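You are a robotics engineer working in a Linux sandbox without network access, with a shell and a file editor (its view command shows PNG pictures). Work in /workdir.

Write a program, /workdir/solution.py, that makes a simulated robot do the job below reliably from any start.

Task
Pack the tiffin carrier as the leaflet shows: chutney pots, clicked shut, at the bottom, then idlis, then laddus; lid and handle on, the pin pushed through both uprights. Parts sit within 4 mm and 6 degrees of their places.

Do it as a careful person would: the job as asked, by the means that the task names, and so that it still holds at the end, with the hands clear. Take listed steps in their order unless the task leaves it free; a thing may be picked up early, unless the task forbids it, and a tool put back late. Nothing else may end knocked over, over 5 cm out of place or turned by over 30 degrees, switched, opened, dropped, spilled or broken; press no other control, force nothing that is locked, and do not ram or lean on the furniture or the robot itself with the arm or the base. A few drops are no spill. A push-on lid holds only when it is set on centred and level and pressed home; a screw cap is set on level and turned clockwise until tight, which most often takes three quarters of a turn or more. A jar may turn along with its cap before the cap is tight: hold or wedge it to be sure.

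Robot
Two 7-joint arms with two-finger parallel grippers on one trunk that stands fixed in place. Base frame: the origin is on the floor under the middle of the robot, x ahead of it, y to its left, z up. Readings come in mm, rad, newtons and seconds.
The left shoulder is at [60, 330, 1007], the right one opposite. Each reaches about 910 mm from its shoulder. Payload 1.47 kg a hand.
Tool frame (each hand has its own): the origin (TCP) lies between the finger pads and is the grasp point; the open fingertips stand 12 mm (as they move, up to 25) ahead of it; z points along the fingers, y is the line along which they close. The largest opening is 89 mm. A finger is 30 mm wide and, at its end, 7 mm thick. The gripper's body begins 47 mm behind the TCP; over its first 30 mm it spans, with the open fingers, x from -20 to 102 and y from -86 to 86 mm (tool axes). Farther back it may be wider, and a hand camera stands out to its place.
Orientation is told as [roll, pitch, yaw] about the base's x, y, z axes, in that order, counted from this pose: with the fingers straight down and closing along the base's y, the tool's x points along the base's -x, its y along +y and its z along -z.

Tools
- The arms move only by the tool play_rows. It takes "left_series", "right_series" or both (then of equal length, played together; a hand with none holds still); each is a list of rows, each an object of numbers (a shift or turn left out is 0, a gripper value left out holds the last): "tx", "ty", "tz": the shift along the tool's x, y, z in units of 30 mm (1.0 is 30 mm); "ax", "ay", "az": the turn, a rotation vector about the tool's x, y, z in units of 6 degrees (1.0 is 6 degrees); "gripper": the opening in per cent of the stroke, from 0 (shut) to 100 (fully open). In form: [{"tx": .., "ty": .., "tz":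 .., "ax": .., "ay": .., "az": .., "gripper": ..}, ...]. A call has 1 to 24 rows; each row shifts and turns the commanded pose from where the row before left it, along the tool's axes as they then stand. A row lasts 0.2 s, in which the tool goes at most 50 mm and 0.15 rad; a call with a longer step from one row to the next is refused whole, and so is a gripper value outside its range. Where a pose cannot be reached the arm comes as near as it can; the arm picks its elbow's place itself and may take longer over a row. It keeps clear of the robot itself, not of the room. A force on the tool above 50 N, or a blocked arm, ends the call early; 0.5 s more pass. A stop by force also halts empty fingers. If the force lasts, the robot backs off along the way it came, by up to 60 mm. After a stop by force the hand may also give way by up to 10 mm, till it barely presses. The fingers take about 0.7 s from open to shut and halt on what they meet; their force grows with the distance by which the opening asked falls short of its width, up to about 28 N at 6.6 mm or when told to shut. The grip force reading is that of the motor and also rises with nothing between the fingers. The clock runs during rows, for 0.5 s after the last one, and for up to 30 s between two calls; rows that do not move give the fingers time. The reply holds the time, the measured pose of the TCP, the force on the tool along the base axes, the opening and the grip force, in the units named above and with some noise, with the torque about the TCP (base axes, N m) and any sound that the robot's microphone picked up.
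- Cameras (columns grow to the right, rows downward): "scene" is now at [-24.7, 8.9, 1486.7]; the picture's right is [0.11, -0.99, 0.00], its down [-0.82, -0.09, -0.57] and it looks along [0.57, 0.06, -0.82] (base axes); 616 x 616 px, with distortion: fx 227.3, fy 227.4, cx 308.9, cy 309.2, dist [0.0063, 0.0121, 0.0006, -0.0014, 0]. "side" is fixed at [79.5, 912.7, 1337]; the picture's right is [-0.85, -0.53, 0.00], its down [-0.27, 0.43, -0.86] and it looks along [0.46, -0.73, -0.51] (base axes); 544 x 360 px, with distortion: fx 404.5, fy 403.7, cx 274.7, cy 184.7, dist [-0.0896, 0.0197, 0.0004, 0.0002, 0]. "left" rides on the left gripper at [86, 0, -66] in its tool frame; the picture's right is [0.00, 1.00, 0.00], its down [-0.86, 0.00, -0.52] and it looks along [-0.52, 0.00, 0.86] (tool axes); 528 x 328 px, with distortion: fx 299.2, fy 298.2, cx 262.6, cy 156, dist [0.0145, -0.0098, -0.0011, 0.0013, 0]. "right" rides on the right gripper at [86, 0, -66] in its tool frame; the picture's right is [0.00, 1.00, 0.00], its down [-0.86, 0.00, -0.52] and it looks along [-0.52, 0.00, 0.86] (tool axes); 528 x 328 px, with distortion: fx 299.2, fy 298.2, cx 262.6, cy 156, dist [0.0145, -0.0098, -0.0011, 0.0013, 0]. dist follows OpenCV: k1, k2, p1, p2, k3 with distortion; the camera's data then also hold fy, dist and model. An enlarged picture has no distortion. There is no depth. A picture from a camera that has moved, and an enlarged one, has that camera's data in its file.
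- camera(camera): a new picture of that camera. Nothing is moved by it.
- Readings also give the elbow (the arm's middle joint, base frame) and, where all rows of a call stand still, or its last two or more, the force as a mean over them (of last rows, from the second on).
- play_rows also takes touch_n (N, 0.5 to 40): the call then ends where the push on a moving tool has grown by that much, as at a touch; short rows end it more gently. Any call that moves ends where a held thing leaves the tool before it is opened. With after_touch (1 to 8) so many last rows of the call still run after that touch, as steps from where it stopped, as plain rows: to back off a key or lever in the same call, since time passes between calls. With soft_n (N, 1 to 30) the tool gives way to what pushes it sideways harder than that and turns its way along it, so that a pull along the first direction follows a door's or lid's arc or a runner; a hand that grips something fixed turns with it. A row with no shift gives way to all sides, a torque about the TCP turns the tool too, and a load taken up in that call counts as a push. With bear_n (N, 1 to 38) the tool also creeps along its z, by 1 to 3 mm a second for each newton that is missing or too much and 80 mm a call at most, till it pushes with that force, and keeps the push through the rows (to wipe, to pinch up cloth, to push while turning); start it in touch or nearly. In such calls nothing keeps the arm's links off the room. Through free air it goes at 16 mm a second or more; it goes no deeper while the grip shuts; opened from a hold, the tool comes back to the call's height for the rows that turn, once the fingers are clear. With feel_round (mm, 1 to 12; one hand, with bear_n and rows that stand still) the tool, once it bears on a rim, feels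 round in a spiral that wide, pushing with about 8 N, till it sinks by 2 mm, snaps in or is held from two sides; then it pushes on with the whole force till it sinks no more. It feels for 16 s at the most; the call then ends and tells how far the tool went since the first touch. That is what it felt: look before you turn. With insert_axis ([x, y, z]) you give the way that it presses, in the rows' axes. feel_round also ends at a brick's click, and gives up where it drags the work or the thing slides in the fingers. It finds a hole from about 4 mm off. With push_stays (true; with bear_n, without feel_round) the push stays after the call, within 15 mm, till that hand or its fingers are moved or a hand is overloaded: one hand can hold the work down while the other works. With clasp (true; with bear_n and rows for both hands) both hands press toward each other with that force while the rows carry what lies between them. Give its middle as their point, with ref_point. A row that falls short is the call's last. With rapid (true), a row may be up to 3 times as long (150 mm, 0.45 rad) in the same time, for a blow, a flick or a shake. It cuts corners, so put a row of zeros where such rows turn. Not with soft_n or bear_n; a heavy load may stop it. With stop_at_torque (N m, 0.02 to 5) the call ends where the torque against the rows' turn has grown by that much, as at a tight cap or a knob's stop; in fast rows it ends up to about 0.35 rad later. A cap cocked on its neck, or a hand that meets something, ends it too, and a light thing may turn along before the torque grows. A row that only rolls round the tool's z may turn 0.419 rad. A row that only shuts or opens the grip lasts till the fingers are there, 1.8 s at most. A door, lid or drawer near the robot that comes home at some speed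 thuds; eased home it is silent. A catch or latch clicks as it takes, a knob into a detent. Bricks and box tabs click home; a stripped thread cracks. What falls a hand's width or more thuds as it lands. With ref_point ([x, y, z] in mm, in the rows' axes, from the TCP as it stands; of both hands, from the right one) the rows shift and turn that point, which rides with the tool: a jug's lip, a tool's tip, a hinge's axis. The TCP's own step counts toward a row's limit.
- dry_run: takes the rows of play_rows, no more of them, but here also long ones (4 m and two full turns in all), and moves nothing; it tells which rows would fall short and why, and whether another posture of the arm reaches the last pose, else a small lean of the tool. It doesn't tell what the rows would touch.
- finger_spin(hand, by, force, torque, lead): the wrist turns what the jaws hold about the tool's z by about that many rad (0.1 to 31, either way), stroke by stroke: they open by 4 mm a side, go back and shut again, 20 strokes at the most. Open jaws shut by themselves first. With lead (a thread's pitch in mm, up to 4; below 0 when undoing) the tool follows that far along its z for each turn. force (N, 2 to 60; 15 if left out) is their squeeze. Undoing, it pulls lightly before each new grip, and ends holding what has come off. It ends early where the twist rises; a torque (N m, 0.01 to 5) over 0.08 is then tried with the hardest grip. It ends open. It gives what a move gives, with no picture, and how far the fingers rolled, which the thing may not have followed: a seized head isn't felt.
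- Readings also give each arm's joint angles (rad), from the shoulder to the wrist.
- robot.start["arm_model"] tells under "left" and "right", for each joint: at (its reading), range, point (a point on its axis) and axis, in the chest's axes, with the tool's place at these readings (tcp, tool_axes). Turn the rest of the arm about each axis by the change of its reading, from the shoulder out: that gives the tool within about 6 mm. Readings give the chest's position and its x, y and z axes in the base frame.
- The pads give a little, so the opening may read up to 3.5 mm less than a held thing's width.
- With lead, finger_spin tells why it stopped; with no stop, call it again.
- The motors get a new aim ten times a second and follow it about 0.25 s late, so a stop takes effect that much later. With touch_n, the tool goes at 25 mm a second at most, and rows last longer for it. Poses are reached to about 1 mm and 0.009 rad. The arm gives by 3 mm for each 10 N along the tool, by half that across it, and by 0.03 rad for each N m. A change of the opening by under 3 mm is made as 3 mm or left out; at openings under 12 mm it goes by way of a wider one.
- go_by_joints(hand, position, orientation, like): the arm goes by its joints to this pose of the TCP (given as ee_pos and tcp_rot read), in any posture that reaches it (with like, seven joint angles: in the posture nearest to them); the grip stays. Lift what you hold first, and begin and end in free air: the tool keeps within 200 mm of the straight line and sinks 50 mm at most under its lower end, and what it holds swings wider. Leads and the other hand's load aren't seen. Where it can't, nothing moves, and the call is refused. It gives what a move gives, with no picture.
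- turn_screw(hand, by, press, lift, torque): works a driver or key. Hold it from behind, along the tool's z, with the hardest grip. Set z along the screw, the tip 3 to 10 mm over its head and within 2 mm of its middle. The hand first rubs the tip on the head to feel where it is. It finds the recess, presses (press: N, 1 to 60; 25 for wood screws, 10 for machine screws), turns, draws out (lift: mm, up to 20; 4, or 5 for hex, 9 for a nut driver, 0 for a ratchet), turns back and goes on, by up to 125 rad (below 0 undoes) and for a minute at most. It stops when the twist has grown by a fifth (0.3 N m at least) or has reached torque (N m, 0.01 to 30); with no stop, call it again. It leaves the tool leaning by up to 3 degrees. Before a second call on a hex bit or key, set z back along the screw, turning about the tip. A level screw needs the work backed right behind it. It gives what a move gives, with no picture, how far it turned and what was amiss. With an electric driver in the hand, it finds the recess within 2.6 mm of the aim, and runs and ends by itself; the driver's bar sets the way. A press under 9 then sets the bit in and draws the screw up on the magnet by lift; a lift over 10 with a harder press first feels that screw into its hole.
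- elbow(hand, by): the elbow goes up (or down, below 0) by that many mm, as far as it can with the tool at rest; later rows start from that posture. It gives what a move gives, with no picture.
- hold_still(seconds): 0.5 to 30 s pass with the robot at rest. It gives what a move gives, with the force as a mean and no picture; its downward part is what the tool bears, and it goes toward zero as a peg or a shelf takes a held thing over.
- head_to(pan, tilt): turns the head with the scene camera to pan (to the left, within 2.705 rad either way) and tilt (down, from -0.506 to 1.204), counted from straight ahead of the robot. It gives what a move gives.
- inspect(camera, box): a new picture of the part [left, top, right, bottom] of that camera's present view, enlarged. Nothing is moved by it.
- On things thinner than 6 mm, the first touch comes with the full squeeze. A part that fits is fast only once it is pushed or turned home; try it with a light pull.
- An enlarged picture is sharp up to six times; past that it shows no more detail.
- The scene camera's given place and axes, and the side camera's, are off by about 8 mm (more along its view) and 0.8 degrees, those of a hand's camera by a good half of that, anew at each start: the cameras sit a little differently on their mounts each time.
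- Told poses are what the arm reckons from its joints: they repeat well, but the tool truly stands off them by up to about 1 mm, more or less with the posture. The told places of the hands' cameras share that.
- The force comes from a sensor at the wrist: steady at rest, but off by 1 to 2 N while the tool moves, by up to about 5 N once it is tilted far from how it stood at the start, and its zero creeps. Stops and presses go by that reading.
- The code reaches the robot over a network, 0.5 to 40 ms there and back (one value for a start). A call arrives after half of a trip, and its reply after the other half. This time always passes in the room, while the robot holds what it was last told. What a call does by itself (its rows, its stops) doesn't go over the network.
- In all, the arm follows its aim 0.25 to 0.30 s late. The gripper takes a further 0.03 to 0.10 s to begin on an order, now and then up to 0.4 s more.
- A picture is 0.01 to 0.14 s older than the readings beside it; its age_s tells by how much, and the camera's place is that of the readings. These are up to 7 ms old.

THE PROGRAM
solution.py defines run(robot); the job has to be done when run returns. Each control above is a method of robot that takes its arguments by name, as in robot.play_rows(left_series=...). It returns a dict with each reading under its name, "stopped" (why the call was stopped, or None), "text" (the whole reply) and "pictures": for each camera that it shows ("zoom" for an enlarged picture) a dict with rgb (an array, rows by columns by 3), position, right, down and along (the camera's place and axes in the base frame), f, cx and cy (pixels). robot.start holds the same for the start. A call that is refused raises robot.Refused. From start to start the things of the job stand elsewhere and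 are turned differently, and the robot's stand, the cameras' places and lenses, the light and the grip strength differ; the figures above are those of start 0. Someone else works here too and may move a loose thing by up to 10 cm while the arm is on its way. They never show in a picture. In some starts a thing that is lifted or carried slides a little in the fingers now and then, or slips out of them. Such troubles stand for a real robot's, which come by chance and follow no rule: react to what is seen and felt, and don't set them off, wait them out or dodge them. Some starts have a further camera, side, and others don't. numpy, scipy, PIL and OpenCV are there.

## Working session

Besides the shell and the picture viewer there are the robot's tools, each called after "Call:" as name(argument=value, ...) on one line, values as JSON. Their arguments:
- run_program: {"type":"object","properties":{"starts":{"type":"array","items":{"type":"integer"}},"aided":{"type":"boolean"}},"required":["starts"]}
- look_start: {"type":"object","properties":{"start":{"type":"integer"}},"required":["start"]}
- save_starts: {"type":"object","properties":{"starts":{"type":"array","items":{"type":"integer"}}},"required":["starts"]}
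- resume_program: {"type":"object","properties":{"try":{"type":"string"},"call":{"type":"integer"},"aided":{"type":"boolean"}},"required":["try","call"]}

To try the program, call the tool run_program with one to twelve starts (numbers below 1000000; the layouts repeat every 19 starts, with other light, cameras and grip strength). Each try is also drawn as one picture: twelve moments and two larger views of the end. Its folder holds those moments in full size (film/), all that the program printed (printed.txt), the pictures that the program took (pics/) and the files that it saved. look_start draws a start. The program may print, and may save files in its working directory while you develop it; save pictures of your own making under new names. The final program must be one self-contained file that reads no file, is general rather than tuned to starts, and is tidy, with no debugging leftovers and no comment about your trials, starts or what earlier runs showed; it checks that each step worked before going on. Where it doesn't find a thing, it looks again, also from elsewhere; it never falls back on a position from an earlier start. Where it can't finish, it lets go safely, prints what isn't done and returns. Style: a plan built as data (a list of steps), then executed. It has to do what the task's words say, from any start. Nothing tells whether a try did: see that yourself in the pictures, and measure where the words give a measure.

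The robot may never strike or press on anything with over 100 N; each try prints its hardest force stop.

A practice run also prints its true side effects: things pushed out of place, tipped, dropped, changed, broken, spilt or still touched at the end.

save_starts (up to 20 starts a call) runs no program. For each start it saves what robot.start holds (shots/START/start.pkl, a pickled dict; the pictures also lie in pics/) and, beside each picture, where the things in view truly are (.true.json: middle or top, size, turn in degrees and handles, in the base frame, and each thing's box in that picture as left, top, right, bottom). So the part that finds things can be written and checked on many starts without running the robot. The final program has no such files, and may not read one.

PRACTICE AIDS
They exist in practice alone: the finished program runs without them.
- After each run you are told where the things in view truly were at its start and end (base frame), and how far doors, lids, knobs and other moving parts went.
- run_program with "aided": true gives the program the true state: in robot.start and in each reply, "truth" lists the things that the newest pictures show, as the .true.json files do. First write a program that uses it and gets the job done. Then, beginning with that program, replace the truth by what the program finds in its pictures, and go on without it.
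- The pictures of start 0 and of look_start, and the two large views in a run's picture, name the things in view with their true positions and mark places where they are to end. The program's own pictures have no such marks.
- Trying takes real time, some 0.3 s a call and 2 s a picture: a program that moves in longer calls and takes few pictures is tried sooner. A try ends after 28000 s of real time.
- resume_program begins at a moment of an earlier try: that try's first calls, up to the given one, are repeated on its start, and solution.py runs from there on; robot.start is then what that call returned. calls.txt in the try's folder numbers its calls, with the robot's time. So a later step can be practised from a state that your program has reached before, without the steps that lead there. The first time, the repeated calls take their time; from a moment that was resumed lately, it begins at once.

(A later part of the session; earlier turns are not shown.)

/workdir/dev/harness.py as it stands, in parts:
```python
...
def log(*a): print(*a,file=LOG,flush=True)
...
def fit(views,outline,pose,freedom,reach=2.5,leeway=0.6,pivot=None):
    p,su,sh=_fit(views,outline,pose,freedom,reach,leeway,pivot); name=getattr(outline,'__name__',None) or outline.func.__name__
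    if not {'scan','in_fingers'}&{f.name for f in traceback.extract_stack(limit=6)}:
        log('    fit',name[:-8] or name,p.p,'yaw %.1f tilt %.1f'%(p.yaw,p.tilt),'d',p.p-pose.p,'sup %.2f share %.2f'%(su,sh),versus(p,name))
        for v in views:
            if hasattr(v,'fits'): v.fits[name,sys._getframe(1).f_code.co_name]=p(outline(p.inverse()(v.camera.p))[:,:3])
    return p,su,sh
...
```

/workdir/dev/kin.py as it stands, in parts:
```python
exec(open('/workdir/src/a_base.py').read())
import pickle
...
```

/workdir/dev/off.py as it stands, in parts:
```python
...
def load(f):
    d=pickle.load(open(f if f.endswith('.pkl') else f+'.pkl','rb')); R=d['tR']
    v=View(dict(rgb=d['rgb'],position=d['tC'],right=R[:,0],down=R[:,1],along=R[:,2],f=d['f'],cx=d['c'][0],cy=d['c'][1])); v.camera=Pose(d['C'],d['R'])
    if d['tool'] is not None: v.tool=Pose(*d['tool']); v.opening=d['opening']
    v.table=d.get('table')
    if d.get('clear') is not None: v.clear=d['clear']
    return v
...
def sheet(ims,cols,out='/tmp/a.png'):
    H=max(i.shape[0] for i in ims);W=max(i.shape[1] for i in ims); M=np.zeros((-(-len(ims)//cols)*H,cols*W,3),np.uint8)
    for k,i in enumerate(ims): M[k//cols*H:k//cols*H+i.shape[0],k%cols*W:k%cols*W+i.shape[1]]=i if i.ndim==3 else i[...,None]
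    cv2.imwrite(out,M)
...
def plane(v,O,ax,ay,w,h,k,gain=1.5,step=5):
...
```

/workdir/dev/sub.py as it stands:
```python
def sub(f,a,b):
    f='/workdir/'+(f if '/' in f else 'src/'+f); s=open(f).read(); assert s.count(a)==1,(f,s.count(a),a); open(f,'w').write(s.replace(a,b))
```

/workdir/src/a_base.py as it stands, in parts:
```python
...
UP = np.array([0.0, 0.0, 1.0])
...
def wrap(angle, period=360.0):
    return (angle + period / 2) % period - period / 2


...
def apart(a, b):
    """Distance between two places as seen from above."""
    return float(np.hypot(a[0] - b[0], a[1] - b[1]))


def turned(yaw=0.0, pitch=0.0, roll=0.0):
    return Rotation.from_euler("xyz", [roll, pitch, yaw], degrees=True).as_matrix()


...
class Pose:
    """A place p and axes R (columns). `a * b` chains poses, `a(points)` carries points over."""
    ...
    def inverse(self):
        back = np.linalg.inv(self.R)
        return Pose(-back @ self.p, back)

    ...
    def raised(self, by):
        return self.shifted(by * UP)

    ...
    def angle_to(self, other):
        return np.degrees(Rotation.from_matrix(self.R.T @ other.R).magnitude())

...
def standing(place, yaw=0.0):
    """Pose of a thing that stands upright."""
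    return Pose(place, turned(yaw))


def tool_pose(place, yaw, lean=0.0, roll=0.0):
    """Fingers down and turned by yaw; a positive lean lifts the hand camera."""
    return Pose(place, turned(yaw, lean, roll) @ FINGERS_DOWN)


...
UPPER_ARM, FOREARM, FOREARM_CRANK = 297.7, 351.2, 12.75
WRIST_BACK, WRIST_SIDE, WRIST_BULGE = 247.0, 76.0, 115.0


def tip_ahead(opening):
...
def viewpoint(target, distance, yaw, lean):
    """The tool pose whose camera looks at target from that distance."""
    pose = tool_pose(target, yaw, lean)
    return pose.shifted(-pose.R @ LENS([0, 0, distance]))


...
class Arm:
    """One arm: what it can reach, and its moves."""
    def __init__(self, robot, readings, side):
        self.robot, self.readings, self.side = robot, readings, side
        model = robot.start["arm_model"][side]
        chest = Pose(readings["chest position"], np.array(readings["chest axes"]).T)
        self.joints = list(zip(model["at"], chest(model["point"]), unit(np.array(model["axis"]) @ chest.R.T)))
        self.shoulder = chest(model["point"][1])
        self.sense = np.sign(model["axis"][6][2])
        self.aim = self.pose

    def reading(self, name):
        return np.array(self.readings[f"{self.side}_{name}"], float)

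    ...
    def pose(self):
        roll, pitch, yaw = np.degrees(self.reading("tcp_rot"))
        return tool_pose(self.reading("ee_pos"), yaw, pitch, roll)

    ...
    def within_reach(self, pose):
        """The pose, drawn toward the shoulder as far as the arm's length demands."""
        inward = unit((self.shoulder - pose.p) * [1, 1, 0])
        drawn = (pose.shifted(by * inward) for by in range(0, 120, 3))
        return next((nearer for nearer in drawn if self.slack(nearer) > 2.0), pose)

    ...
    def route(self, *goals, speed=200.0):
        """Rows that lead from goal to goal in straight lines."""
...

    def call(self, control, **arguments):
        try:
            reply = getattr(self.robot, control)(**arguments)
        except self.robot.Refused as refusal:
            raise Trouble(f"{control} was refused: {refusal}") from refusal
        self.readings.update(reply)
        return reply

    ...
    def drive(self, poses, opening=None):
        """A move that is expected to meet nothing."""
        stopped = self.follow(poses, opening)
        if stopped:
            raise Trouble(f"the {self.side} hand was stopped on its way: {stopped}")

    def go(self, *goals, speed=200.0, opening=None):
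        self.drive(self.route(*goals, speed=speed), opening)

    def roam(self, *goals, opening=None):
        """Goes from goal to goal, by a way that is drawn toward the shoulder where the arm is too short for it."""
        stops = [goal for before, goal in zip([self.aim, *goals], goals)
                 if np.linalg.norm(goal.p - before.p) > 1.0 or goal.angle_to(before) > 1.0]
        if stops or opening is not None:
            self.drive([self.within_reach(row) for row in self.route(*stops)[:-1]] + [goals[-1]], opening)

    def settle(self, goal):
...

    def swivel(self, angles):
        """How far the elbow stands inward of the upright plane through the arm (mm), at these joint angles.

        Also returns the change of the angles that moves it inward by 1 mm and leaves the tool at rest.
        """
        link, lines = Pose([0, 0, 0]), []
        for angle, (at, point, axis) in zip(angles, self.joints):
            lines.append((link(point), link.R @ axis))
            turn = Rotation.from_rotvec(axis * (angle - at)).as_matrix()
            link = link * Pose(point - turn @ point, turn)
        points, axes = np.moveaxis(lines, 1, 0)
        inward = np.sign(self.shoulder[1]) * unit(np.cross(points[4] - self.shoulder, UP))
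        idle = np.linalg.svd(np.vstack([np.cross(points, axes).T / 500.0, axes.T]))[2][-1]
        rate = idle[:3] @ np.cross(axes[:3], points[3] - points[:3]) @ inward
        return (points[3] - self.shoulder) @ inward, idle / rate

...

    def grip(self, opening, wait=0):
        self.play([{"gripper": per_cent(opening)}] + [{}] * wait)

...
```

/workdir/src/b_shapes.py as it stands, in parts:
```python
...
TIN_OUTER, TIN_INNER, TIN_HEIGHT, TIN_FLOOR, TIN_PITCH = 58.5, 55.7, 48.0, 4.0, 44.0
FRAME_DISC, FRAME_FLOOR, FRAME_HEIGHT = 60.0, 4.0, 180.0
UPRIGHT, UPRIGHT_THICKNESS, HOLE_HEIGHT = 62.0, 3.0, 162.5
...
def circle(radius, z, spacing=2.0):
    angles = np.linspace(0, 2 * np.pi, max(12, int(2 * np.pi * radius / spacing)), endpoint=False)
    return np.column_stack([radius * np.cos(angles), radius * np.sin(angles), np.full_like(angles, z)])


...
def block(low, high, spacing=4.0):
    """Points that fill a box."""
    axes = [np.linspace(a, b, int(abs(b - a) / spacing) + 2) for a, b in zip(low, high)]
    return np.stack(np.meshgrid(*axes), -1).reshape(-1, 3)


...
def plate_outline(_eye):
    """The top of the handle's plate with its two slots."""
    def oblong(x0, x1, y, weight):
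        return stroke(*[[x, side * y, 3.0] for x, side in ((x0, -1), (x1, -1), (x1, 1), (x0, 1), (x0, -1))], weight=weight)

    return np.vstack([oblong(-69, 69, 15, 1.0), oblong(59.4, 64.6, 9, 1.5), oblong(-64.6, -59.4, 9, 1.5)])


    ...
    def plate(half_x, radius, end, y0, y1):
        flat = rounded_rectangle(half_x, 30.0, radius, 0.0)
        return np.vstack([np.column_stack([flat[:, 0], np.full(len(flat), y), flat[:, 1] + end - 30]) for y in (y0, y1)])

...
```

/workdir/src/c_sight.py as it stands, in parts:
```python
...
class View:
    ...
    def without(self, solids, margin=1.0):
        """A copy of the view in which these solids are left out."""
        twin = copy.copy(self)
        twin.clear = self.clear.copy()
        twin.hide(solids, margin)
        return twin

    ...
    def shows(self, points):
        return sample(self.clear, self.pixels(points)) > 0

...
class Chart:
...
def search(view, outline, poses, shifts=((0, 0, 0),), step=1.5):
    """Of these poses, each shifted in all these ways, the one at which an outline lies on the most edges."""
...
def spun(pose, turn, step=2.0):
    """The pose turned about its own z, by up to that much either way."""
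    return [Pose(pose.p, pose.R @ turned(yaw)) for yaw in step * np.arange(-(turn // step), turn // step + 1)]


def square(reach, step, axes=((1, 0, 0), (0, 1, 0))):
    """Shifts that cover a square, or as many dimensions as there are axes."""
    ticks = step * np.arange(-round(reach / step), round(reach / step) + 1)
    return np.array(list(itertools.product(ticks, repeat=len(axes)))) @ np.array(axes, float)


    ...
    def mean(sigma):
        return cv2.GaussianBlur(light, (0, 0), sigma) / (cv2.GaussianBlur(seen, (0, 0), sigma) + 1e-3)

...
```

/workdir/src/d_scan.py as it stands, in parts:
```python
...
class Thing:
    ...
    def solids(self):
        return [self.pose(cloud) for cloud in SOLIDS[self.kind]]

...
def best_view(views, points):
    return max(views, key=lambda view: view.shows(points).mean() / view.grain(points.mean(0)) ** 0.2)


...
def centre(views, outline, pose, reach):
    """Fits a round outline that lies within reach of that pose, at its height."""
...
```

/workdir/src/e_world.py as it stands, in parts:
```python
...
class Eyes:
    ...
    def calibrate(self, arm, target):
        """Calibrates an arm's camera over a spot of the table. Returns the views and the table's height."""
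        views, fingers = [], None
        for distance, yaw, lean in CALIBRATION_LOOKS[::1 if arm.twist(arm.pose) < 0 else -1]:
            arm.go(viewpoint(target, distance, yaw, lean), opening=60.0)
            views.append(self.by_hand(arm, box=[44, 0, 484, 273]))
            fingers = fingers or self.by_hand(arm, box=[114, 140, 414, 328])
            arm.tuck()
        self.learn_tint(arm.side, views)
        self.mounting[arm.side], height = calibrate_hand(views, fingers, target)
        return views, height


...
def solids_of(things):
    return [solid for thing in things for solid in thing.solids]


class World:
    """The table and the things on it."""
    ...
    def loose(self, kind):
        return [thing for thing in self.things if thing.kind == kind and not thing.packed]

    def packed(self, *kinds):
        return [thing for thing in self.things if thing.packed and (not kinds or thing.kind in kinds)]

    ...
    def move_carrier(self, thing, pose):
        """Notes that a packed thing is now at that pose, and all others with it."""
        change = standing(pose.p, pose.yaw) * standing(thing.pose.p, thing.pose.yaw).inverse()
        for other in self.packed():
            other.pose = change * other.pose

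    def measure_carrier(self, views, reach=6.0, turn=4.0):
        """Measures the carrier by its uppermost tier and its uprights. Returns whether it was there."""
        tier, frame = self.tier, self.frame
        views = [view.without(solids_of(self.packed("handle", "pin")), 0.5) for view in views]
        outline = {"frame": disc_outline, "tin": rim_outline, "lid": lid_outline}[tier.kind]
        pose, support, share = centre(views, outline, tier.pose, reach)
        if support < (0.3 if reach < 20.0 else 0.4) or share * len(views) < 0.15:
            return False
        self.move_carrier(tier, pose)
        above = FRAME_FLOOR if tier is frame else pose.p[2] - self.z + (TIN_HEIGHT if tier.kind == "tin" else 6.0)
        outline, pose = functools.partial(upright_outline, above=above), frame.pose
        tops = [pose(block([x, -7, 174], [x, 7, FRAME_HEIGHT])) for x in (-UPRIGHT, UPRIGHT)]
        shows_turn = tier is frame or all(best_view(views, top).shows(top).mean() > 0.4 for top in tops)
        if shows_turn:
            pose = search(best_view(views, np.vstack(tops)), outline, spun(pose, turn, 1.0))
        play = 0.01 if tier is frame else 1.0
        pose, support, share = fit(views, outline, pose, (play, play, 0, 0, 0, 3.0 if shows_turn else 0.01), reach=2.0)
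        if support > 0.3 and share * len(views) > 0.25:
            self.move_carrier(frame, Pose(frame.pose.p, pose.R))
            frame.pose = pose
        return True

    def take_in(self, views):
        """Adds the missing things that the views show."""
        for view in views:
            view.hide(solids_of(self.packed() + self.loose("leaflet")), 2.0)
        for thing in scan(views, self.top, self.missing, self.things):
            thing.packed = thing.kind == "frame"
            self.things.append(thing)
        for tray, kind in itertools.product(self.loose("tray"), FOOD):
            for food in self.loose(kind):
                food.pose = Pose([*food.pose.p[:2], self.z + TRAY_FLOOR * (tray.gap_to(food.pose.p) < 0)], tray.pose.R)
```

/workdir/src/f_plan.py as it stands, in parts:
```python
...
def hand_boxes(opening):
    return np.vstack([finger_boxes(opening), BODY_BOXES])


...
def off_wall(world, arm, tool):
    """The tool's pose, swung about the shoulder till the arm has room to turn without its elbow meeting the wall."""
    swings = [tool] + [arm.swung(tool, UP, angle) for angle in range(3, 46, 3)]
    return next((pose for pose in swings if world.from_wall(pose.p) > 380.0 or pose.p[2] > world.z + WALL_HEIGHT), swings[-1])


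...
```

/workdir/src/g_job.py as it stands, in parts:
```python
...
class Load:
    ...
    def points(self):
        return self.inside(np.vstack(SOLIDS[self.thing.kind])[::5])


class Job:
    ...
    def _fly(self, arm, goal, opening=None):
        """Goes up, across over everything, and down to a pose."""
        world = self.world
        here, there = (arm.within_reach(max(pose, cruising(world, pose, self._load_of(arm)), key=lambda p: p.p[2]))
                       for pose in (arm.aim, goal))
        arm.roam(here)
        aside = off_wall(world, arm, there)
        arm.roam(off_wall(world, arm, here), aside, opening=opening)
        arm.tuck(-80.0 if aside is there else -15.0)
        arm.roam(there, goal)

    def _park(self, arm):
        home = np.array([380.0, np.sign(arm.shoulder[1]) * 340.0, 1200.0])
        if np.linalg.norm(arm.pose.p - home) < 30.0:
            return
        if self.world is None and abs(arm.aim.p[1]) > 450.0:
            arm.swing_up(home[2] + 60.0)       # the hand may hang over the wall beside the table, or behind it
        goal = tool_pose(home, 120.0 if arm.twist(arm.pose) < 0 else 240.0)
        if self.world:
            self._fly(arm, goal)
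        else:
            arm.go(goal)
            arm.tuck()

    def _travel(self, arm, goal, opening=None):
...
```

```bash
cd /workdir; rm -rf /tmp/src_old4; cp -r src /tmp/src_old4; python3 - <<'P'
exec(open('dev/sub.py').read())
s=open('src/a_base.py').read()
a=s.index('    def swivel(self, angles):'); b=s.index('    def grip(self, opening, wait=0):')
new='''    def chain(self, angles):
        """At these joint angles: the elbow's place, the tool's pose, and how each joint moves the tool (m, rad)."""
        link, lines = Pose([0, 0, 0]), []
        for angle, (at, point, axis) in zip(angles, self.joints):
            lines.append((link(point), link.R @ axis))
            turn = Rotation.from_rotvec(axis * (angle - at)).as_matrix()
            link = link * Pose(point - turn @ point, turn)
        (points, axes), tool = np.moveaxis(lines, 1, 0), link * self.tool
        return points[3], tool, np.vstack([np.cross(axes, tool.p - points).T / 1000.0, axes.T])

    def solved(self, angles, pose):
        """The joint angles nearest to these that put the tool at a pose nearby, as the arm itself picks them."""
        for _ in range(2):
            _, tool, rates = self.chain(angles)
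            miss = [*((pose.p - tool.p) / 1000.0), *Rotation.from_matrix(pose.R @ tool.R.T).as_rotvec()]
            angles = angles + np.clip(np.linalg.pinv(rates) @ miss, -0.3, 0.3)
        return angles

    def elbow_room(self, angles, rows):
        """The least room (mm) left to the elbow and the joints while the tool goes through the rows."""
        room = np.inf
        for row in rows:
            angles = self.solved(angles, row)
            elbow = self.chain(angles)[0]
            outward = np.sign(self.shoulder[1]) * (elbow[1] - self.shoulder[1])
            room = min(room, ELBOW_OUT - outward, apart(elbow, [0, 0]) - ELBOW_IN, 100.0 * (1.3 - abs(angles[2])),
                       300.0 * np.min([angles - self.limits[:, 0], self.limits[:, 1] - angles]) - 10.0)
        return room

    def swivels(self):
        """Joint angles that leave the tool where it is, with the elbow swung further and further either way."""
        start = self.reading("joint angles")
        _, tool, rates = self.chain(start)
        for sense in (-1, 1):
            angles, idle = start, sense * np.linalg.svd(rates)[2][-1]
            for _ in range(14):
                angles = self.solved(angles + 0.12 * idle, tool)
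                onward = np.linalg.svd(self.chain(angles)[2])[2][-1]
                idle = np.sign(onward @ idle) * onward
                yield angles

    def tuck(self, *goals):
        """Swings the elbow beforehand where it would run out of room on the way to these goals."""
        rows = [self.aim, *self.reachable_route(*goals)]
        room = self.elbow_room(self.reading("joint angles"), rows)
        if room > 0 or max(self.elbow_room(angles, rows) for angles in self.swivels()) < room + 10.0:
            return
        self.go(self.within_reach(self.aim.raised(25.0)))
        rows = [self.aim, *self.reachable_route(*goals)]
        best = max(self.swivels(), key=lambda angles: self.elbow_room(angles, rows))
        with contextlib.suppress(Trouble):
            self.call("go_by_joints", hand=self.side, position=self.reading("ee_pos").tolist(),
                      orientation=self.reading("tcp_rot").tolist(), like=best.tolist())
        self.aim = self.pose

'''
open('src/a_base.py','w').write(s[:a]+new+s[b:])
sub('a_base.py','''        self.shoulder = chest(model["point"][1])
''','''        self.tool, self.limits = chest * Pose(model["tcp"], np.array(model["tool_axes"]).T), np.array(model["range"])
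        self.shoulder = chest(model["point"][1])
''')
sub('a_base.py','''WRIST_BULGE = 247.0, 76.0, 115.0
''','''WRIST_BULGE = 247.0, 76.0, 115.0
ELBOW_OUT, ELBOW_IN = 75.0, 180.0              # how far it may stand outward of the shoulder, and how near the trunk's axis
''')
sub('a_base.py','''    def call(self, control''','''    def reachable_route(self, *goals):
        """Rows that lead from goal to goal, drawn toward the shoulder where the arm is too short for the straight way."""
        stops = [goal for before, goal in zip([self.aim, *goals], goals)
                 if np.linalg.norm(goal.p - before.p) > 1.0 or goal.angle_to(before) > 1.0]
        return [self.within_reach(row) for row in self.route(*stops)[:-1]] + [goals[-1]] * bool(stops)

    def call(self, control''')
a='''        """Goes from goal to goal, by a way that is drawn toward the shoulder where the arm is too short for it."""
        stops = [goal for before, goal in zip([self.aim, *goals], goals)
                 if np.linalg.norm(goal.p - before.p) > 1.0 or goal.angle_to(before) > 1.0]
        if stops or opening is not None:
            self.drive([self.within_reach(row) for row in self.route(*stops)[:-1]] + [goals[-1]], opening)
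'''
sub('a_base.py',a,'''        """Goes from goal to goal through free air, minding its reach and its elbow."""
        self.tuck(*goals)
        self.drive(self.reachable_route(*goals) or [goals[-1]] * (opening is not None), opening)
''')
sub('g_job.py','''        arm.roam(here)
        aside = off_wall(world, arm, there)
        arm.roam(off_wall(world, arm, here), aside, opening=opening)
        arm.tuck(-80.0 if aside is there else -15.0)
        arm.roam(there, goal)
''','''        arm.drive(arm.reachable_route(here))
        arm.roam(off_wall(world, arm, here), off_wall(world, arm, there), opening=opening)
        arm.roam(there, goal)
''')
sub('g_job.py','''            arm.go(goal)
            arm.tuck()
''','''            arm.roam(goal)
''')
sub('e_world.py','''            arm.go(viewpoint(target, distance, yaw, lean), opening=60.0)''','''            arm.roam(viewpoint(target, distance, yaw, lean), opening=60.0)''')
sub('e_world.py','''            arm.tuck()
''','')
P
python3 - <<'P'
import pickle
K=pickle.load(open('/workdir/runs/040_start46/kin.pkl','rb'))
print(K['start']['arm_model']['right']['range'],K['start']['arm_model']['left']['range'])
P
cat > /tmp/k4.py <<'P'
exec(open('/workdir/dev/off.py').read())
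import time
np.set_printoptions(precision=2,suppress=True,linewidth=200)
for run in sorted(glob.glob('/workdir/runs/040_*')):
  K=pickle.load(open(run+'/kin.pkl','rb'))
  for side in ('left','right'):
    class R: start=K['start']
    a=Arm(R,dict(K['start']),side); C=[c for c in K['calls'] if c['h']==side]
    q=np.array(K['start'][side+'_joint angles']); T=a.pose; groups=[]; cur=[]
    for c in C:
        for r in c['rows'] or []:
            T=T*Pose(30*np.array([r.get(k,0) for k in('tx','ty','tz')]),Rotation.from_rotvec(6*np.array([r.get(k,0) for k in('ax','ay','az')]),degrees=True).as_matrix()); cur.append(T)
        ro,pi,ya=np.degrees(c['rot']); T=tool_pose(c['p'],ya,pi,ro)
        if cur and len(c['rows'] or [])!=24: groups.append((c['n'],cur)); cur=[]
    n=0; bad=[]; t=time.time(); last=a.pose; worst=0
    for num,rows in groups:
        rows=[last]+rows; last=rows[-1]
        room=a.elbow_room(q,rows)
        if room<0 and rows[0].p[2]>930 and (apart(rows[0].p,rows[-1].p)>12 or rows[0].angle_to(rows[-1])>8):
            a.readings[side+'_joint angles']=q
            best=max(a.swivels(),key=lambda x:a.elbow_room(x,rows)); r2=a.elbow_room(best,rows)
            if r2>room+10: q=best; n+=1; room=r2
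        E=[]
        for r in rows: q=a.solved(q,r); E.append(a.chain(q)[0])
        E=np.array(E); worst=max(worst,np.abs(E[:,1]).max())
        if room<-8: bad.append((num,int(room),int(np.abs(E[:,1]).max()),int(np.hypot(*E[:,:2].T).min())))
    print(run[-2:],side,len(groups),'tucks',n,'was',sum(c['name']=='go_by_joints' for c in C),'worst y',int(worst),bad[:9],len(bad),round(time.time()-t))
P
python3 /tmp/k4.py
```

```text
[[-3.05433, 3.05433], [-2.02458, 2.05949], [-3.05433, 3.05433], [-0.05236, 3.15905], [-3.05433, 3.05433], [-1.65806, 3.10669], [-3.05433, 3.05433]] [[-3.05433, 3.05433], [-2.02458, 2.05949], [-3.05433, 3.05433], [-0.05236, 3.15905], [-3.05433, 3.05433], [-1.65806, 3.10669], [-3.05433, 3.05433]]
41 left 177 tucks 2 was 2 worst y 401 [] 0 4
41 right 222 tucks 3 was 5 worst y 382 [] 0 6
46 left 175 tucks 5 was 1 worst y 382 [] 0 5
46 right 64 tucks 2 was 10 worst y 350 [] 0 2
47 left 246 tucks 2 was 2 worst y 410 [] 0 4
47 right 148 tucks 2 was 3 worst y 374 [] 0 3
48 left 212 tucks 2 was 2 worst y 384 [] 0 4
48 right 192 tucks 1 was 5 worst y 347 [] 0 4
50 left 214 tucks 1 was 1 worst y 376 [] 0 3
50 right 159 tucks 2 was 3 worst y 387 [] 0 3
51 left 239 tucks 3 was 2 worst y 425 [(365, -8, 413, 439), (368, -20, 424, 465), (369, -20, 425, 485), (370, -20, 425, 467), (371, -10, 414, 438)] 5 5
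51 right 146 tucks 2 was 2 worst y 394 [] 0 3
```

```bash
cd /workdir; python3 - <<'P'
import re,glob,collections
import numpy as np
D=collections.defaultdict(list)
for f in sorted(glob.glob('runs/04*/log.txt')+glob.glob('runs/039*/log.txt')):
    step=None;cam=None
    for l in open(f):
        if l.startswith('====='): step=int(l.split()[1])
        m=re.match(r'\d+ PIC (left|right|scene)',l)
        if m: cam=m[1][0]
        m=re.match(r'\s+fit upright .*sup (\S+) share (\S+)(.*)',l)
        if m:
            D[(('bare' if step<3 else 'tins' if step<19 else 'h%d'%step),'head' if cam=='s' else 'hand')].append((float(m[1]),float(m[2]),f[5:16],step))
for k,v in sorted(D.items()):
    a=np.array([x[:2] for x in v]); g=a[a[:,1]>0.25]
    print(k,len(a),len(g),np.percentile(g[:,0],[0,2,5,10,25,50,90]).round(2) if len(g) else '')
    print('    low:',[(x[2][-2:],x[3],x[0],x[1]) for x in v if x[0]<0.42 and x[1]>0.25][:24])
P
grep -n "fit \(upright\|disc\|rim\)\|TROUBLE\|=====" runs/040_start51/log.txt | sed -n 1,40p | cut -c1-170
```

```text
('bare', 'hand') 39 39 [0.21 0.26 0.27 0.53 0.62 0.68 0.77]
    low: [('51', 2, 0.27, 0.72), ('51', 2, 0.27, 0.46), ('51', 2, 0.21, 1.0)]
('h19', 'hand') 16 7 [0.69 0.69 0.69 0.69 0.69 0.78 0.85]
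    low: []
('h19', 'head') 1 1 [0.76 0.76 0.76 0.76 0.76 0.76 0.76]
    low: []
('h20', 'hand') 6 0 
    low: []
('h20', 'head') 39 23 [0.28 0.33 0.4  0.44 0.5  0.56 0.74]
    low: [('48', 20, 0.28, 0.35), ('51', 20, 0.39, 0.46)]
('tins', 'hand') 272 199 [0.19 0.43 0.51 0.56 0.63 0.69 0.8 ]
    low: [('46', 4, 0.36, 0.67), ('46', 5, 0.36, 0.65), ('47', 12, 0.39, 0.65), ('51', 3, 0.19, 1.0)]
('tins', 'head') 17 17 [0.28 0.36 0.49 0.55 0.56 0.6  0.69]
    low: [('51', 3, 0.28, 0.37)]
1:===== 0 look at the table try 0 call 0 t 0 cpu 1
74:===== 1 stand the frame within reach try 0 call 54 t 70.4 cpu 18
79:    fit disc [706.7 139.1 739.8] yaw 54.3 tilt 0.0 d [0.3 0.5 0. ] sup 0.95 share 1.00 ERR frame [-0.3  1.1 -0.2] 0 tilt 0
80:    fit upright [706.7 139.1 739.8] yaw 53.8 tilt 0.0 d [ 0. -0.  0.] sup 0.71 share 1.00 ERR frame [-0.3  1.1 -0.2] -0 tilt 0
85:    fit disc [706.6 139.1 739.8] yaw 53.8 tilt 0.0 d [0.4 0.5 0. ] sup 0.96 share 1.00 ERR frame [-0.4  1.1 -0.2] -0 tilt 0
86:    fit upright [706.6 139.1 739.8] yaw 53.8 tilt 0.0 d [-0. -0.  0.] sup 0.75 share 0.82 ERR frame [-0.4  1.1 -0.2] -0 tilt 0
98:    fit disc [652.9  93.8 739.8] yaw 89.8 tilt 0.0 d [-0.2 -0.5  0. ] sup 0.95 share 1.00 ERR frame [-0.1  0.8 -0.2] -0 tilt 0
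99:    fit upright [652.9  93.8 739.8] yaw 89.9 tilt 0.0 d [-0. -0.  0.] sup 0.68 share 1.00 ERR frame [-0.1  0.8 -0.2] -0 tilt 0
100:===== 2 put tin 1 in the frame try 0 call 68 t 105.7 cpu 19
106:    fit disc [652.7  94.3 739.8] yaw -90.1 tilt 0.0 d [0.4 0.  0. ] sup 0.92 share 1.00 ERR frame [-0.3  1.3 -0.2] -0 tilt 0
107:    fit upright [652.7  94.3 739.8] yaw -90.3 tilt 0.0 d [ 0. -0.  0.] sup 0.66 share 0.71 ERR frame [-0.3  1.3 -0.2] -0 tilt 0
113:    fit rim [705.9 322.4 739.8] yaw 86.6 tilt 0.0 d [ 0.1 -0.2  0. ] sup 0.80 share 0.89 ERR tin [-1.1  0.4 -0.2] 2 tilt 0
118:!!! TROUBLE the fingers did not close on the tin
119:===== 2 put tin 1 in the frame try 1 call 77 t 119.5 cpu 19
132:    fit disc [652.9  94.4 739.8] yaw -75.5 tilt 0.0 d [0.1 0.3 0. ] sup 0.92 share 1.00 ERR frame [-0.1  1.4 -0.2] 14 tilt 0
133:    fit upright [652.9  94.4 739.8] yaw -75.7 tilt 0.0 d [-0.  0.  0.] sup 0.27 share 0.72 ERR frame [-0.1  1.4 -0.2] 14 tilt 0
139:    fit rim [788.7 297.4 739.8] yaw 89.5 tilt 0.0 d [-0.3 -0.4  0. ] sup 0.81 share 0.89 ERR tin [-0.3  0.4 -0.2] 2 tilt 0
154:    fit disc [652.6  94.3 739.8] yaw -75.5 tilt 0.0 d [0.8 0.9 0. ] sup 0.93 share 0.62 ERR frame [-0.4  1.3 -0.2] 14 tilt 0
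155:    fit upright [652.6  94.3 739.8] yaw -72.1 tilt 0.0 d [-0.  0.  0.] sup 0.27 share 0.46 ERR frame [-0.4  1.3 -0.2] 18 tilt 0
166:    fit rim [651.3  94.9 743.8] yaw 104.3 tilt 0.0 d [ 0.3 -0.   0. ] sup 0.75 share 1.00 ERR tin [-0.7  0.9 -0.2] -1 tilt 0
167:    fit upright [653.1  96.3 739.8] yaw -78.1 tilt 0.0 d [1.1 0.5 0. ] sup 0.21 share 1.00 ERR frame [ 0.1  3.3 -0.2] 17 tilt 0
169:===== 3 pack pot 1 try 0 call 108 t 173.3 cpu 28
190:    fit rim [652.   94.6 743.8] yaw 104.3 tilt 0.0 d [0.2 0.1 0. ] sup 0.60 share 0.76 ERR tin [ 0.   0.6 -0.2] -1 tilt 0
191:    fit upright [653.   94.4 739.8] yaw -80.1 tilt 0.0 d [ 0.3 -1.   0. ] sup 0.19 share 1.00 ERR frame [-0.   1.4 -0.2] 15 tilt 0
200:    fit rim [655.3  99.7 743.8] yaw 104.3 tilt 0.0 d [0.2 0.6 0. ] sup 0.23 share 0.74 ERR frame [  1.3 -14.3   3.8] 8 tilt 0
201:!!! TROUBLE the carrier is not where it was
202:===== 3 pack pot 1 try 1 call 126 t 197.7 cpu 32
216:    fit rim [652.8 107.6 743.8] yaw 104.3 tilt 0.0 d [0.1 2.2 0. ] sup 0.35 share 0.33 ERR frame [-1.2 -6.4  3.8] 8 tilt 0
217:    fit upright [653.7 109.7 739.8] yaw -77.5 tilt 0.0 d [0.3 1.3 0. ] sup 0.28 share 0.37 ERR frame [-0.3 -4.3 -0.2] 6 tilt 0
238:    fit rim [654.  116.2 743.8] yaw 104.3 tilt 0.0 d [0.2 0.2 0. ] sup 0.66 share 0.79 ERR tin [-0.   0.2 -0.2] -13 tilt 0
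239:    fit upright [653.3 114.4 739.8] yaw -83.4 tilt 0.0 d [-1.3 -2.6  0. ] sup 0.68 share 0.91 ERR frame [-0.7  0.4 -0.2] 1 tilt 0
248:    fit rim [654.2 116.  743.8] yaw 96.4 tilt 0.0 d [ 0.3 -0.3  0. ] sup 0.88 share 0.73 ERR tin [ 0.2  0.  -0.2] -21 tilt 0
249:    fit upright [653.4 114.6 739.8] yaw -83.4 tilt 0.0 d [-0.3  0.5  0. ] sup 0.63 share 0.14 ERR frame [-0.6  0.6 -0.2] 1 tilt 0
260:    fit rim [653.2 116.7 743.8] yaw 96.4 tilt 0.0 d [-0.1  0.2  0. ] sup 0.69 share 1.00 ERR tin [-0.8  0.7 -0.2] -21 tilt 0
261:    fit upright [653.6 114.7 739.8] yaw -83.8 tilt 0.0 d [ 1.  -0.1  0. ] sup 0.65 share 1.00 ERR frame [-0.4  0.7 -0.2] 0 tilt 0
264:===== 4 pack pot 2 try 0 call 164 t 259.3 cpu 42
285:    fit rim [653.2 117.1 743.8] yaw 96.0 tilt 0.0 d [-0.   0.3  0. ] sup 0.84 share 0.54 ERR tin [-0.8  1.1 -0.2] -21 tilt 0
286:    fit upright [653.5 115.3 739.8] yaw -83.8 tilt 0.0 d [-0.1  0.3  0. ] sup 0.85 share 0.23 ERR frame [-0.5  1.3 -0.2] 0 tilt 0
295:    fit rim [654.  115.9 743.8] yaw 96.0 tilt 0.0 d [ 0.3 -0.2  0. ] sup 0.77 share 0.55 ERR tin [-0.  -0.1 -0.2] -21 tilt 0
296:    fit upright [654.4 114.4 739.8] yaw -83.8 tilt 0.0 d [0.  0.6 0. ] sup 0.50 share 0.02 ERR frame [ 0.4  0.4 -0.2] 0 tilt 0
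```

```bash
cd /workdir; python3 - <<'P'
exec(open('dev/sub.py').read())
s=open('src/e_world.py').read()
a=s.index('    def measure_carrier('); b=s.index('    def take_in(')
new='''    def measure_carrier(self, views, reach=6.0, turn=4.0):
        """Measures the carrier's place by its uppermost tier, then its turn. Returns whether it was there."""
        outline = {"frame": disc_outline, "tin": rim_outline, "lid": lid_outline}[self.tier.kind]
        bared = [view.without(solids_of(self.packed("handle", "pin")), 0.5) for view in views]
        pose, support, share = centre(bared, outline, self.tier.pose, reach)
        if support < (0.3 if reach < 20.0 else 0.4) or share * len(views) < 0.15:
            return False
        self.move_carrier(self.tier, pose)
        measure = self.measure_plate if self.packed("handle") else self.measure_uprights
        return measure(views, turn, 0.33) or measure(views, 90.0, 0.45)

    def measure_uprights(self, views, turn, needed):
        """Measures the frame by its uprights, as far as they are in view. Returns False if they are seen not to be there."""
        tier, frame = self.tier, self.frame
        above = FRAME_FLOOR if tier is frame else tier.pose.p[2] - self.z + (TIN_HEIGHT if tier.kind == "tin" else 6.0)
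        outline, pose = functools.partial(upright_outline, above=above), frame.pose
        tops = [pose(block([x, -7, 174], [x, 7, FRAME_HEIGHT])) for x in (-UPRIGHT, UPRIGHT)]
        shows_turn = tier is frame or all(best_view(views, top).shows(top).mean() > 0.4 for top in tops)
        if shows_turn:
            pose = search(best_view(views, np.vstack(tops)), outline, spun(pose, turn, 1.0))
        play = 0.01 if tier is frame else 1.0
        pose, support, share = fit(views, outline, pose, (play, play, 0, 0, 0, 3.0 if shows_turn else 0.01), reach=2.0)
        if share * len(views) < 0.25:
            return turn < 90.0
        if support > needed:
            self.move_carrier(frame, Pose(frame.pose.p, pose.R))
            frame.pose = pose
        return support > needed or not shows_turn

    def measure_plate(self, views, turn, needed):
        """Measures the carrier by its handle's plate. Returns whether that was seen."""
        handle = self.packed("handle")[0]
        views = [view.without(handle.solids[1:] + solids_of(self.packed("pin")), 0.5) for view in views]
        pose = search(best_view(views, handle.solids[0]), plate_outline, spun(handle.pose, turn, 1.0), square(2.0, 1.0), 1.0)
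        pose, support, _ = fit(views, plate_outline, pose, (2, 2, 0, 0, 0, 3), reach=1.2)
        if support > needed:
            self.move_carrier(handle, pose)
        return support > needed

'''
open('src/e_world.py','w').write(s[:a]+new+s[b:])
P
cat > /tmp/p1.py <<'P'
exec(open('/workdir/dev/off.py').read())
import re
np.set_printoptions(precision=1,suppress=True,linewidth=200)
def world_of(d,top):
    w=World(top); w.things=[Thing(a,Pose(p,R),b) for a,p,R,b in d['world']]; return w
def tp(c): r,p,y=np.degrees(c['rot']); return tool_pose(c['p'],y,p,r)
def cases():
  for run in sorted(glob.glob('/workdir/runs/04[0-9]_*')+glob.glob('/workdir/runs/039_*')):
    if not os.path.exists(run+'/state20.pkl') or not os.path.exists(run+'/kin.pkl'): continue
    st=pickle.load(open(run+'/state20.pkl','rb')); K=[c for c in pickle.load(open(run+'/kin.pkl','rb'))['calls'] if c['h']=='right']
    V=[int(f[-7:-4]) for f in sorted(glob.glob(run+'/v/*.pkl')) if int(f[-7:-4])>st['call']]
    cam={int(m[1]):m[2] for m in re.finditer(r'(\d+) PIC (left|right|scene)',open(run+'/log.txt').read())}
    for n,m in zip(V,V[1:]):
        if cam[n]=='left' and cam[m]=='scene':
            d=pickle.load(open(f'{run}/v/{n:03d}.pkl','rb')); w=world_of(d,st['top'])
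            if not w.loose('pin'): continue
            g=[c for c in K if c['n']<n and c['rows'] and c['rows'][0].get('gripper')==0][-1]
            inside=tp(g).inverse()*w.loose('pin')[0].pose; raw=inside.p[1]; inside.p[1]=0
            tool=tp([c for c in K if c['n']<n][-1])
            yield run,n,m,w,d,tool,inside
if __name__=='__main__':
  for run,n,m,w,d,tool,inside in cases():
    L,H=load(f'{run}/v/{n:03d}'),load(f'{run}/v/{m:03d}'); hand=[tool(block(*c,8.0)) for c in hand_boxes(16)]
    L,H=L.without(hand),H.without(hand); prior=tool*inside; F0=w.frame.pose
    okL=w.measure_carrier([L]); FL=w.frame.pose
    p=search(L,shaft_outline,spun(prior,3,0.5),square(3,0.75,[prior.R[:,1]]),0.75)
    p,su,_=fit([L],pin_outline,p,(2,2,0,0,0,2),1.5); rel=FL.inverse()*p
    okH=w.measure_carrier([H]); FH=w.frame.pose; q0=FH*rel
    pins=[q0*Pose([0,0,0],turned(pitch=a)) for a in np.arange(-12,12.1,0.75)]
    q=search(H,shaft_outline,pins,square(9,1.5,[UP])); q,sq,_=fit([H],shaft_outline,q,(0,0,3,0,3,0)); relH=FH.inverse()*q
    T=d['truth']; T=T['things'] if isinstance(T,dict) else T; tr=''
    if T:
        f=[t for t in T if 'frame' in t['name']]; pn=[t for t in T if 'pin' in t['name'].split()]
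        if f and pn:
            Ft=standing([*f[0]['centre'][:2],740],FL.yaw+wrap(f[0]['yaw']-FL.yaw,180)); tr=('Ferr',Ft.inverse()(FL.p)[:2],round(wrap(FL.yaw-Ft.yaw),1),'mid true',Ft.inverse()(pn[0]['centre']),'tilt',pn[0]['tilt'],'est',rel([74.5,0,0]))
    print(run[-11:],n,okL,okH,'cam',FL.inverse()(L.camera.p).round(),'dL',F0.inverse()(FL.p)[:2],'dH',FL.inverse()(FH.p)[:2],round(wrap(FH.yaw-FL.yaw),1),'su %.2f %.2f'%(su,sq),'lat',(prior.inverse()*p)([[0,0,0],[162,0,0]])[:,1],'z prior',rel([[0,0,0],[162,0,0]])[:,2],'head',relH([[0,0,0],[162,0,0]])[:,2]); print('      ',*tr)
P
python3 /tmp/p1.py
```

```text
039_start40 16 True True cam [ 31.   8. 467.] dL [-2.2 -0.3] dH [1.2 2.2] -0.4 su 0.99 0.18 lat [-0.1  0.4] z prior [162.7 162.7] head [162.4 160.6]
       Ferr [-0.5 -0.4] 0.7 mid true [163.   1. 162.] tilt 90 est [163.4  -0.3 162.7]
040_start47 672 True True cam [ 22.   9. 466.] dL [-0.9  0. ] dH [0.8 2.1] -0.0 su 0.41 0.60 lat [-1.   1.3] z prior [164. 164.] head [159.4 162. ]
       Ferr [-0.1 -1. ] 0.5 mid true [162.   0. 164.] tilt 90 est [162.5   0.3 164. ]
040_start48 629 True True cam [ 30.   5. 467.] dL [-2.8 -0.2] dH [2.1 3.9] -0.2 su 0.97 0.47 lat [-0.7 -0.4] z prior [162.8 163.1] head [163.2 159.8]
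       Ferr [-1.2 -1. ] 0.6 mid true [163.    1.8 163. ] tilt 90 est [164.9   0.8 163. ]
040_start48 649 True True cam [ 28.   3. 467.] dL [-1.4  0.7] dH [1.5 3.4] -0.4 su 0.66 0.45 lat [-0.  -0.5] z prior [158.9 156.2] head [160.6 152.7]
       Ferr [-1.  -0.1] 0.1 mid true [161.  -2. 158.] tilt 89 est [162.9  -1.9 157.6]
040_start48 655 True True cam [ 26.   3. 467.] dL [-1.6  0. ] dH [1.8 3.5] -0.3 su 0.69 0.55 lat [-0.1 -2.4] z prior [162.3 160.4] head [162.5 162. ]
       Ferr [ 0.1 -0.7] 0.0 mid true [162. -11. 162.] tilt 90 est [162.9 -10.6 161.4]
040_start48 675 True True cam [ 28.   3. 467.] dL [-1.5  0.2] dH [1.9 3.5] -0.3 su 0.63 0.54 lat [ 0.2 -1.1] z prior [162.  162.7] head [162.1 162.4]
       Ferr [ 0.4 -1.1] 0.1 mid true [161. -11. 162.] tilt 90 est [161.   -9.9 162.3]
040_start48 695 True True cam [ 27.   2. 468.] dL [-2.4  0.4] dH [2.1 3.6] -0.3 su 0.62 0.18 lat [ 0.2 -0.7] z prior [162. 162.] head [162.  161.8]
       Ferr [-0.3 -1.1] 0.3 mid true [162. -11. 162.] tilt 90 est [162.  -10.6 162. ]
040_start48 741 True True cam [ 29.   4. 468.] dL [-3.6  0.3] dH [2.  3.7] -0.2 su 0.84 0.49 lat [0.6 0.5] z prior [163.3 163.3] head [162.9 163.5]
       Ferr [-1.1 -0.8] 0.6 mid true [164.   0. 164.] tilt 90 est [165.3  -1.2 163.3]
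040_start50 633 True True cam [ 30.   6. 464.] dL [-2.2 -0.2] dH [0.3 1.4] -0.1 su 1.00 0.94 lat [0.3 1. ] z prior [162.9 162.6] head [163.7 162.8]
       Ferr [-0.4 -1.2] 0.7 mid true [163.1   0.3 163. ] tilt 90 est [164.3  -0.7 162.7]
040_start51 660 True True cam [ 35.   2. 469.] dL [-2.1  0.3] dH [0.5 2.9] -0.2 su 0.54 0.76 lat [ 0.7 -1.1] z prior [163.1 163.1] head [161.1 160. ]
       Ferr [-1.4 -0.3] -0.1 mid true [162.1  -0.7 163. ] tilt 90 est [162.8  -0.1 163.1]
```

```bash
cd /workdir; cat > /tmp/p2.py <<'P'
exec(open('/tmp/p1.py').read().split("if __name__")[0])
ims=[]
for run,n,m,w,d,tool,inside in cases():
    if n not in (629,633,672): continue
    L,H=load(f'{run}/v/{n:03d}'),load(f'{run}/v/{m:03d}'); hand=[tool(block(*c,8.0)) for c in hand_boxes(16)]
    L,H=L.without(hand),H.without(hand)
    for v in (L,H):
        w.measure_carrier([v]); h=w.packed('handle')[0].pose; F=w.frame.pose
        if v is L: print(F.inverse()(h.p),wrap(h.yaw-F.yaw,180))
        k=5; im=plane(v,F([0,0,157]),F.R[:,0],F.R[:,1],(-76,110),(-26,26),k,2.0,10)
        for q in F.inverse()(h(plate_outline(None)[:,:3])): cv2.circle(im,(int((q[0]+76)*k),int((q[1]+26)*k)),1,(0,0,255),-1)
        ims.append(im[:,:])
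sheet(ims,1)
P
python3 /tmp/p2.py
```

```text
[  0.2  -0.3 154. ] -0.3298798815125821
[  0.2  -0.4 154. ] 0.00528429150796228
[ -0.3   0.3 154. ] -1.4251247333036332
```

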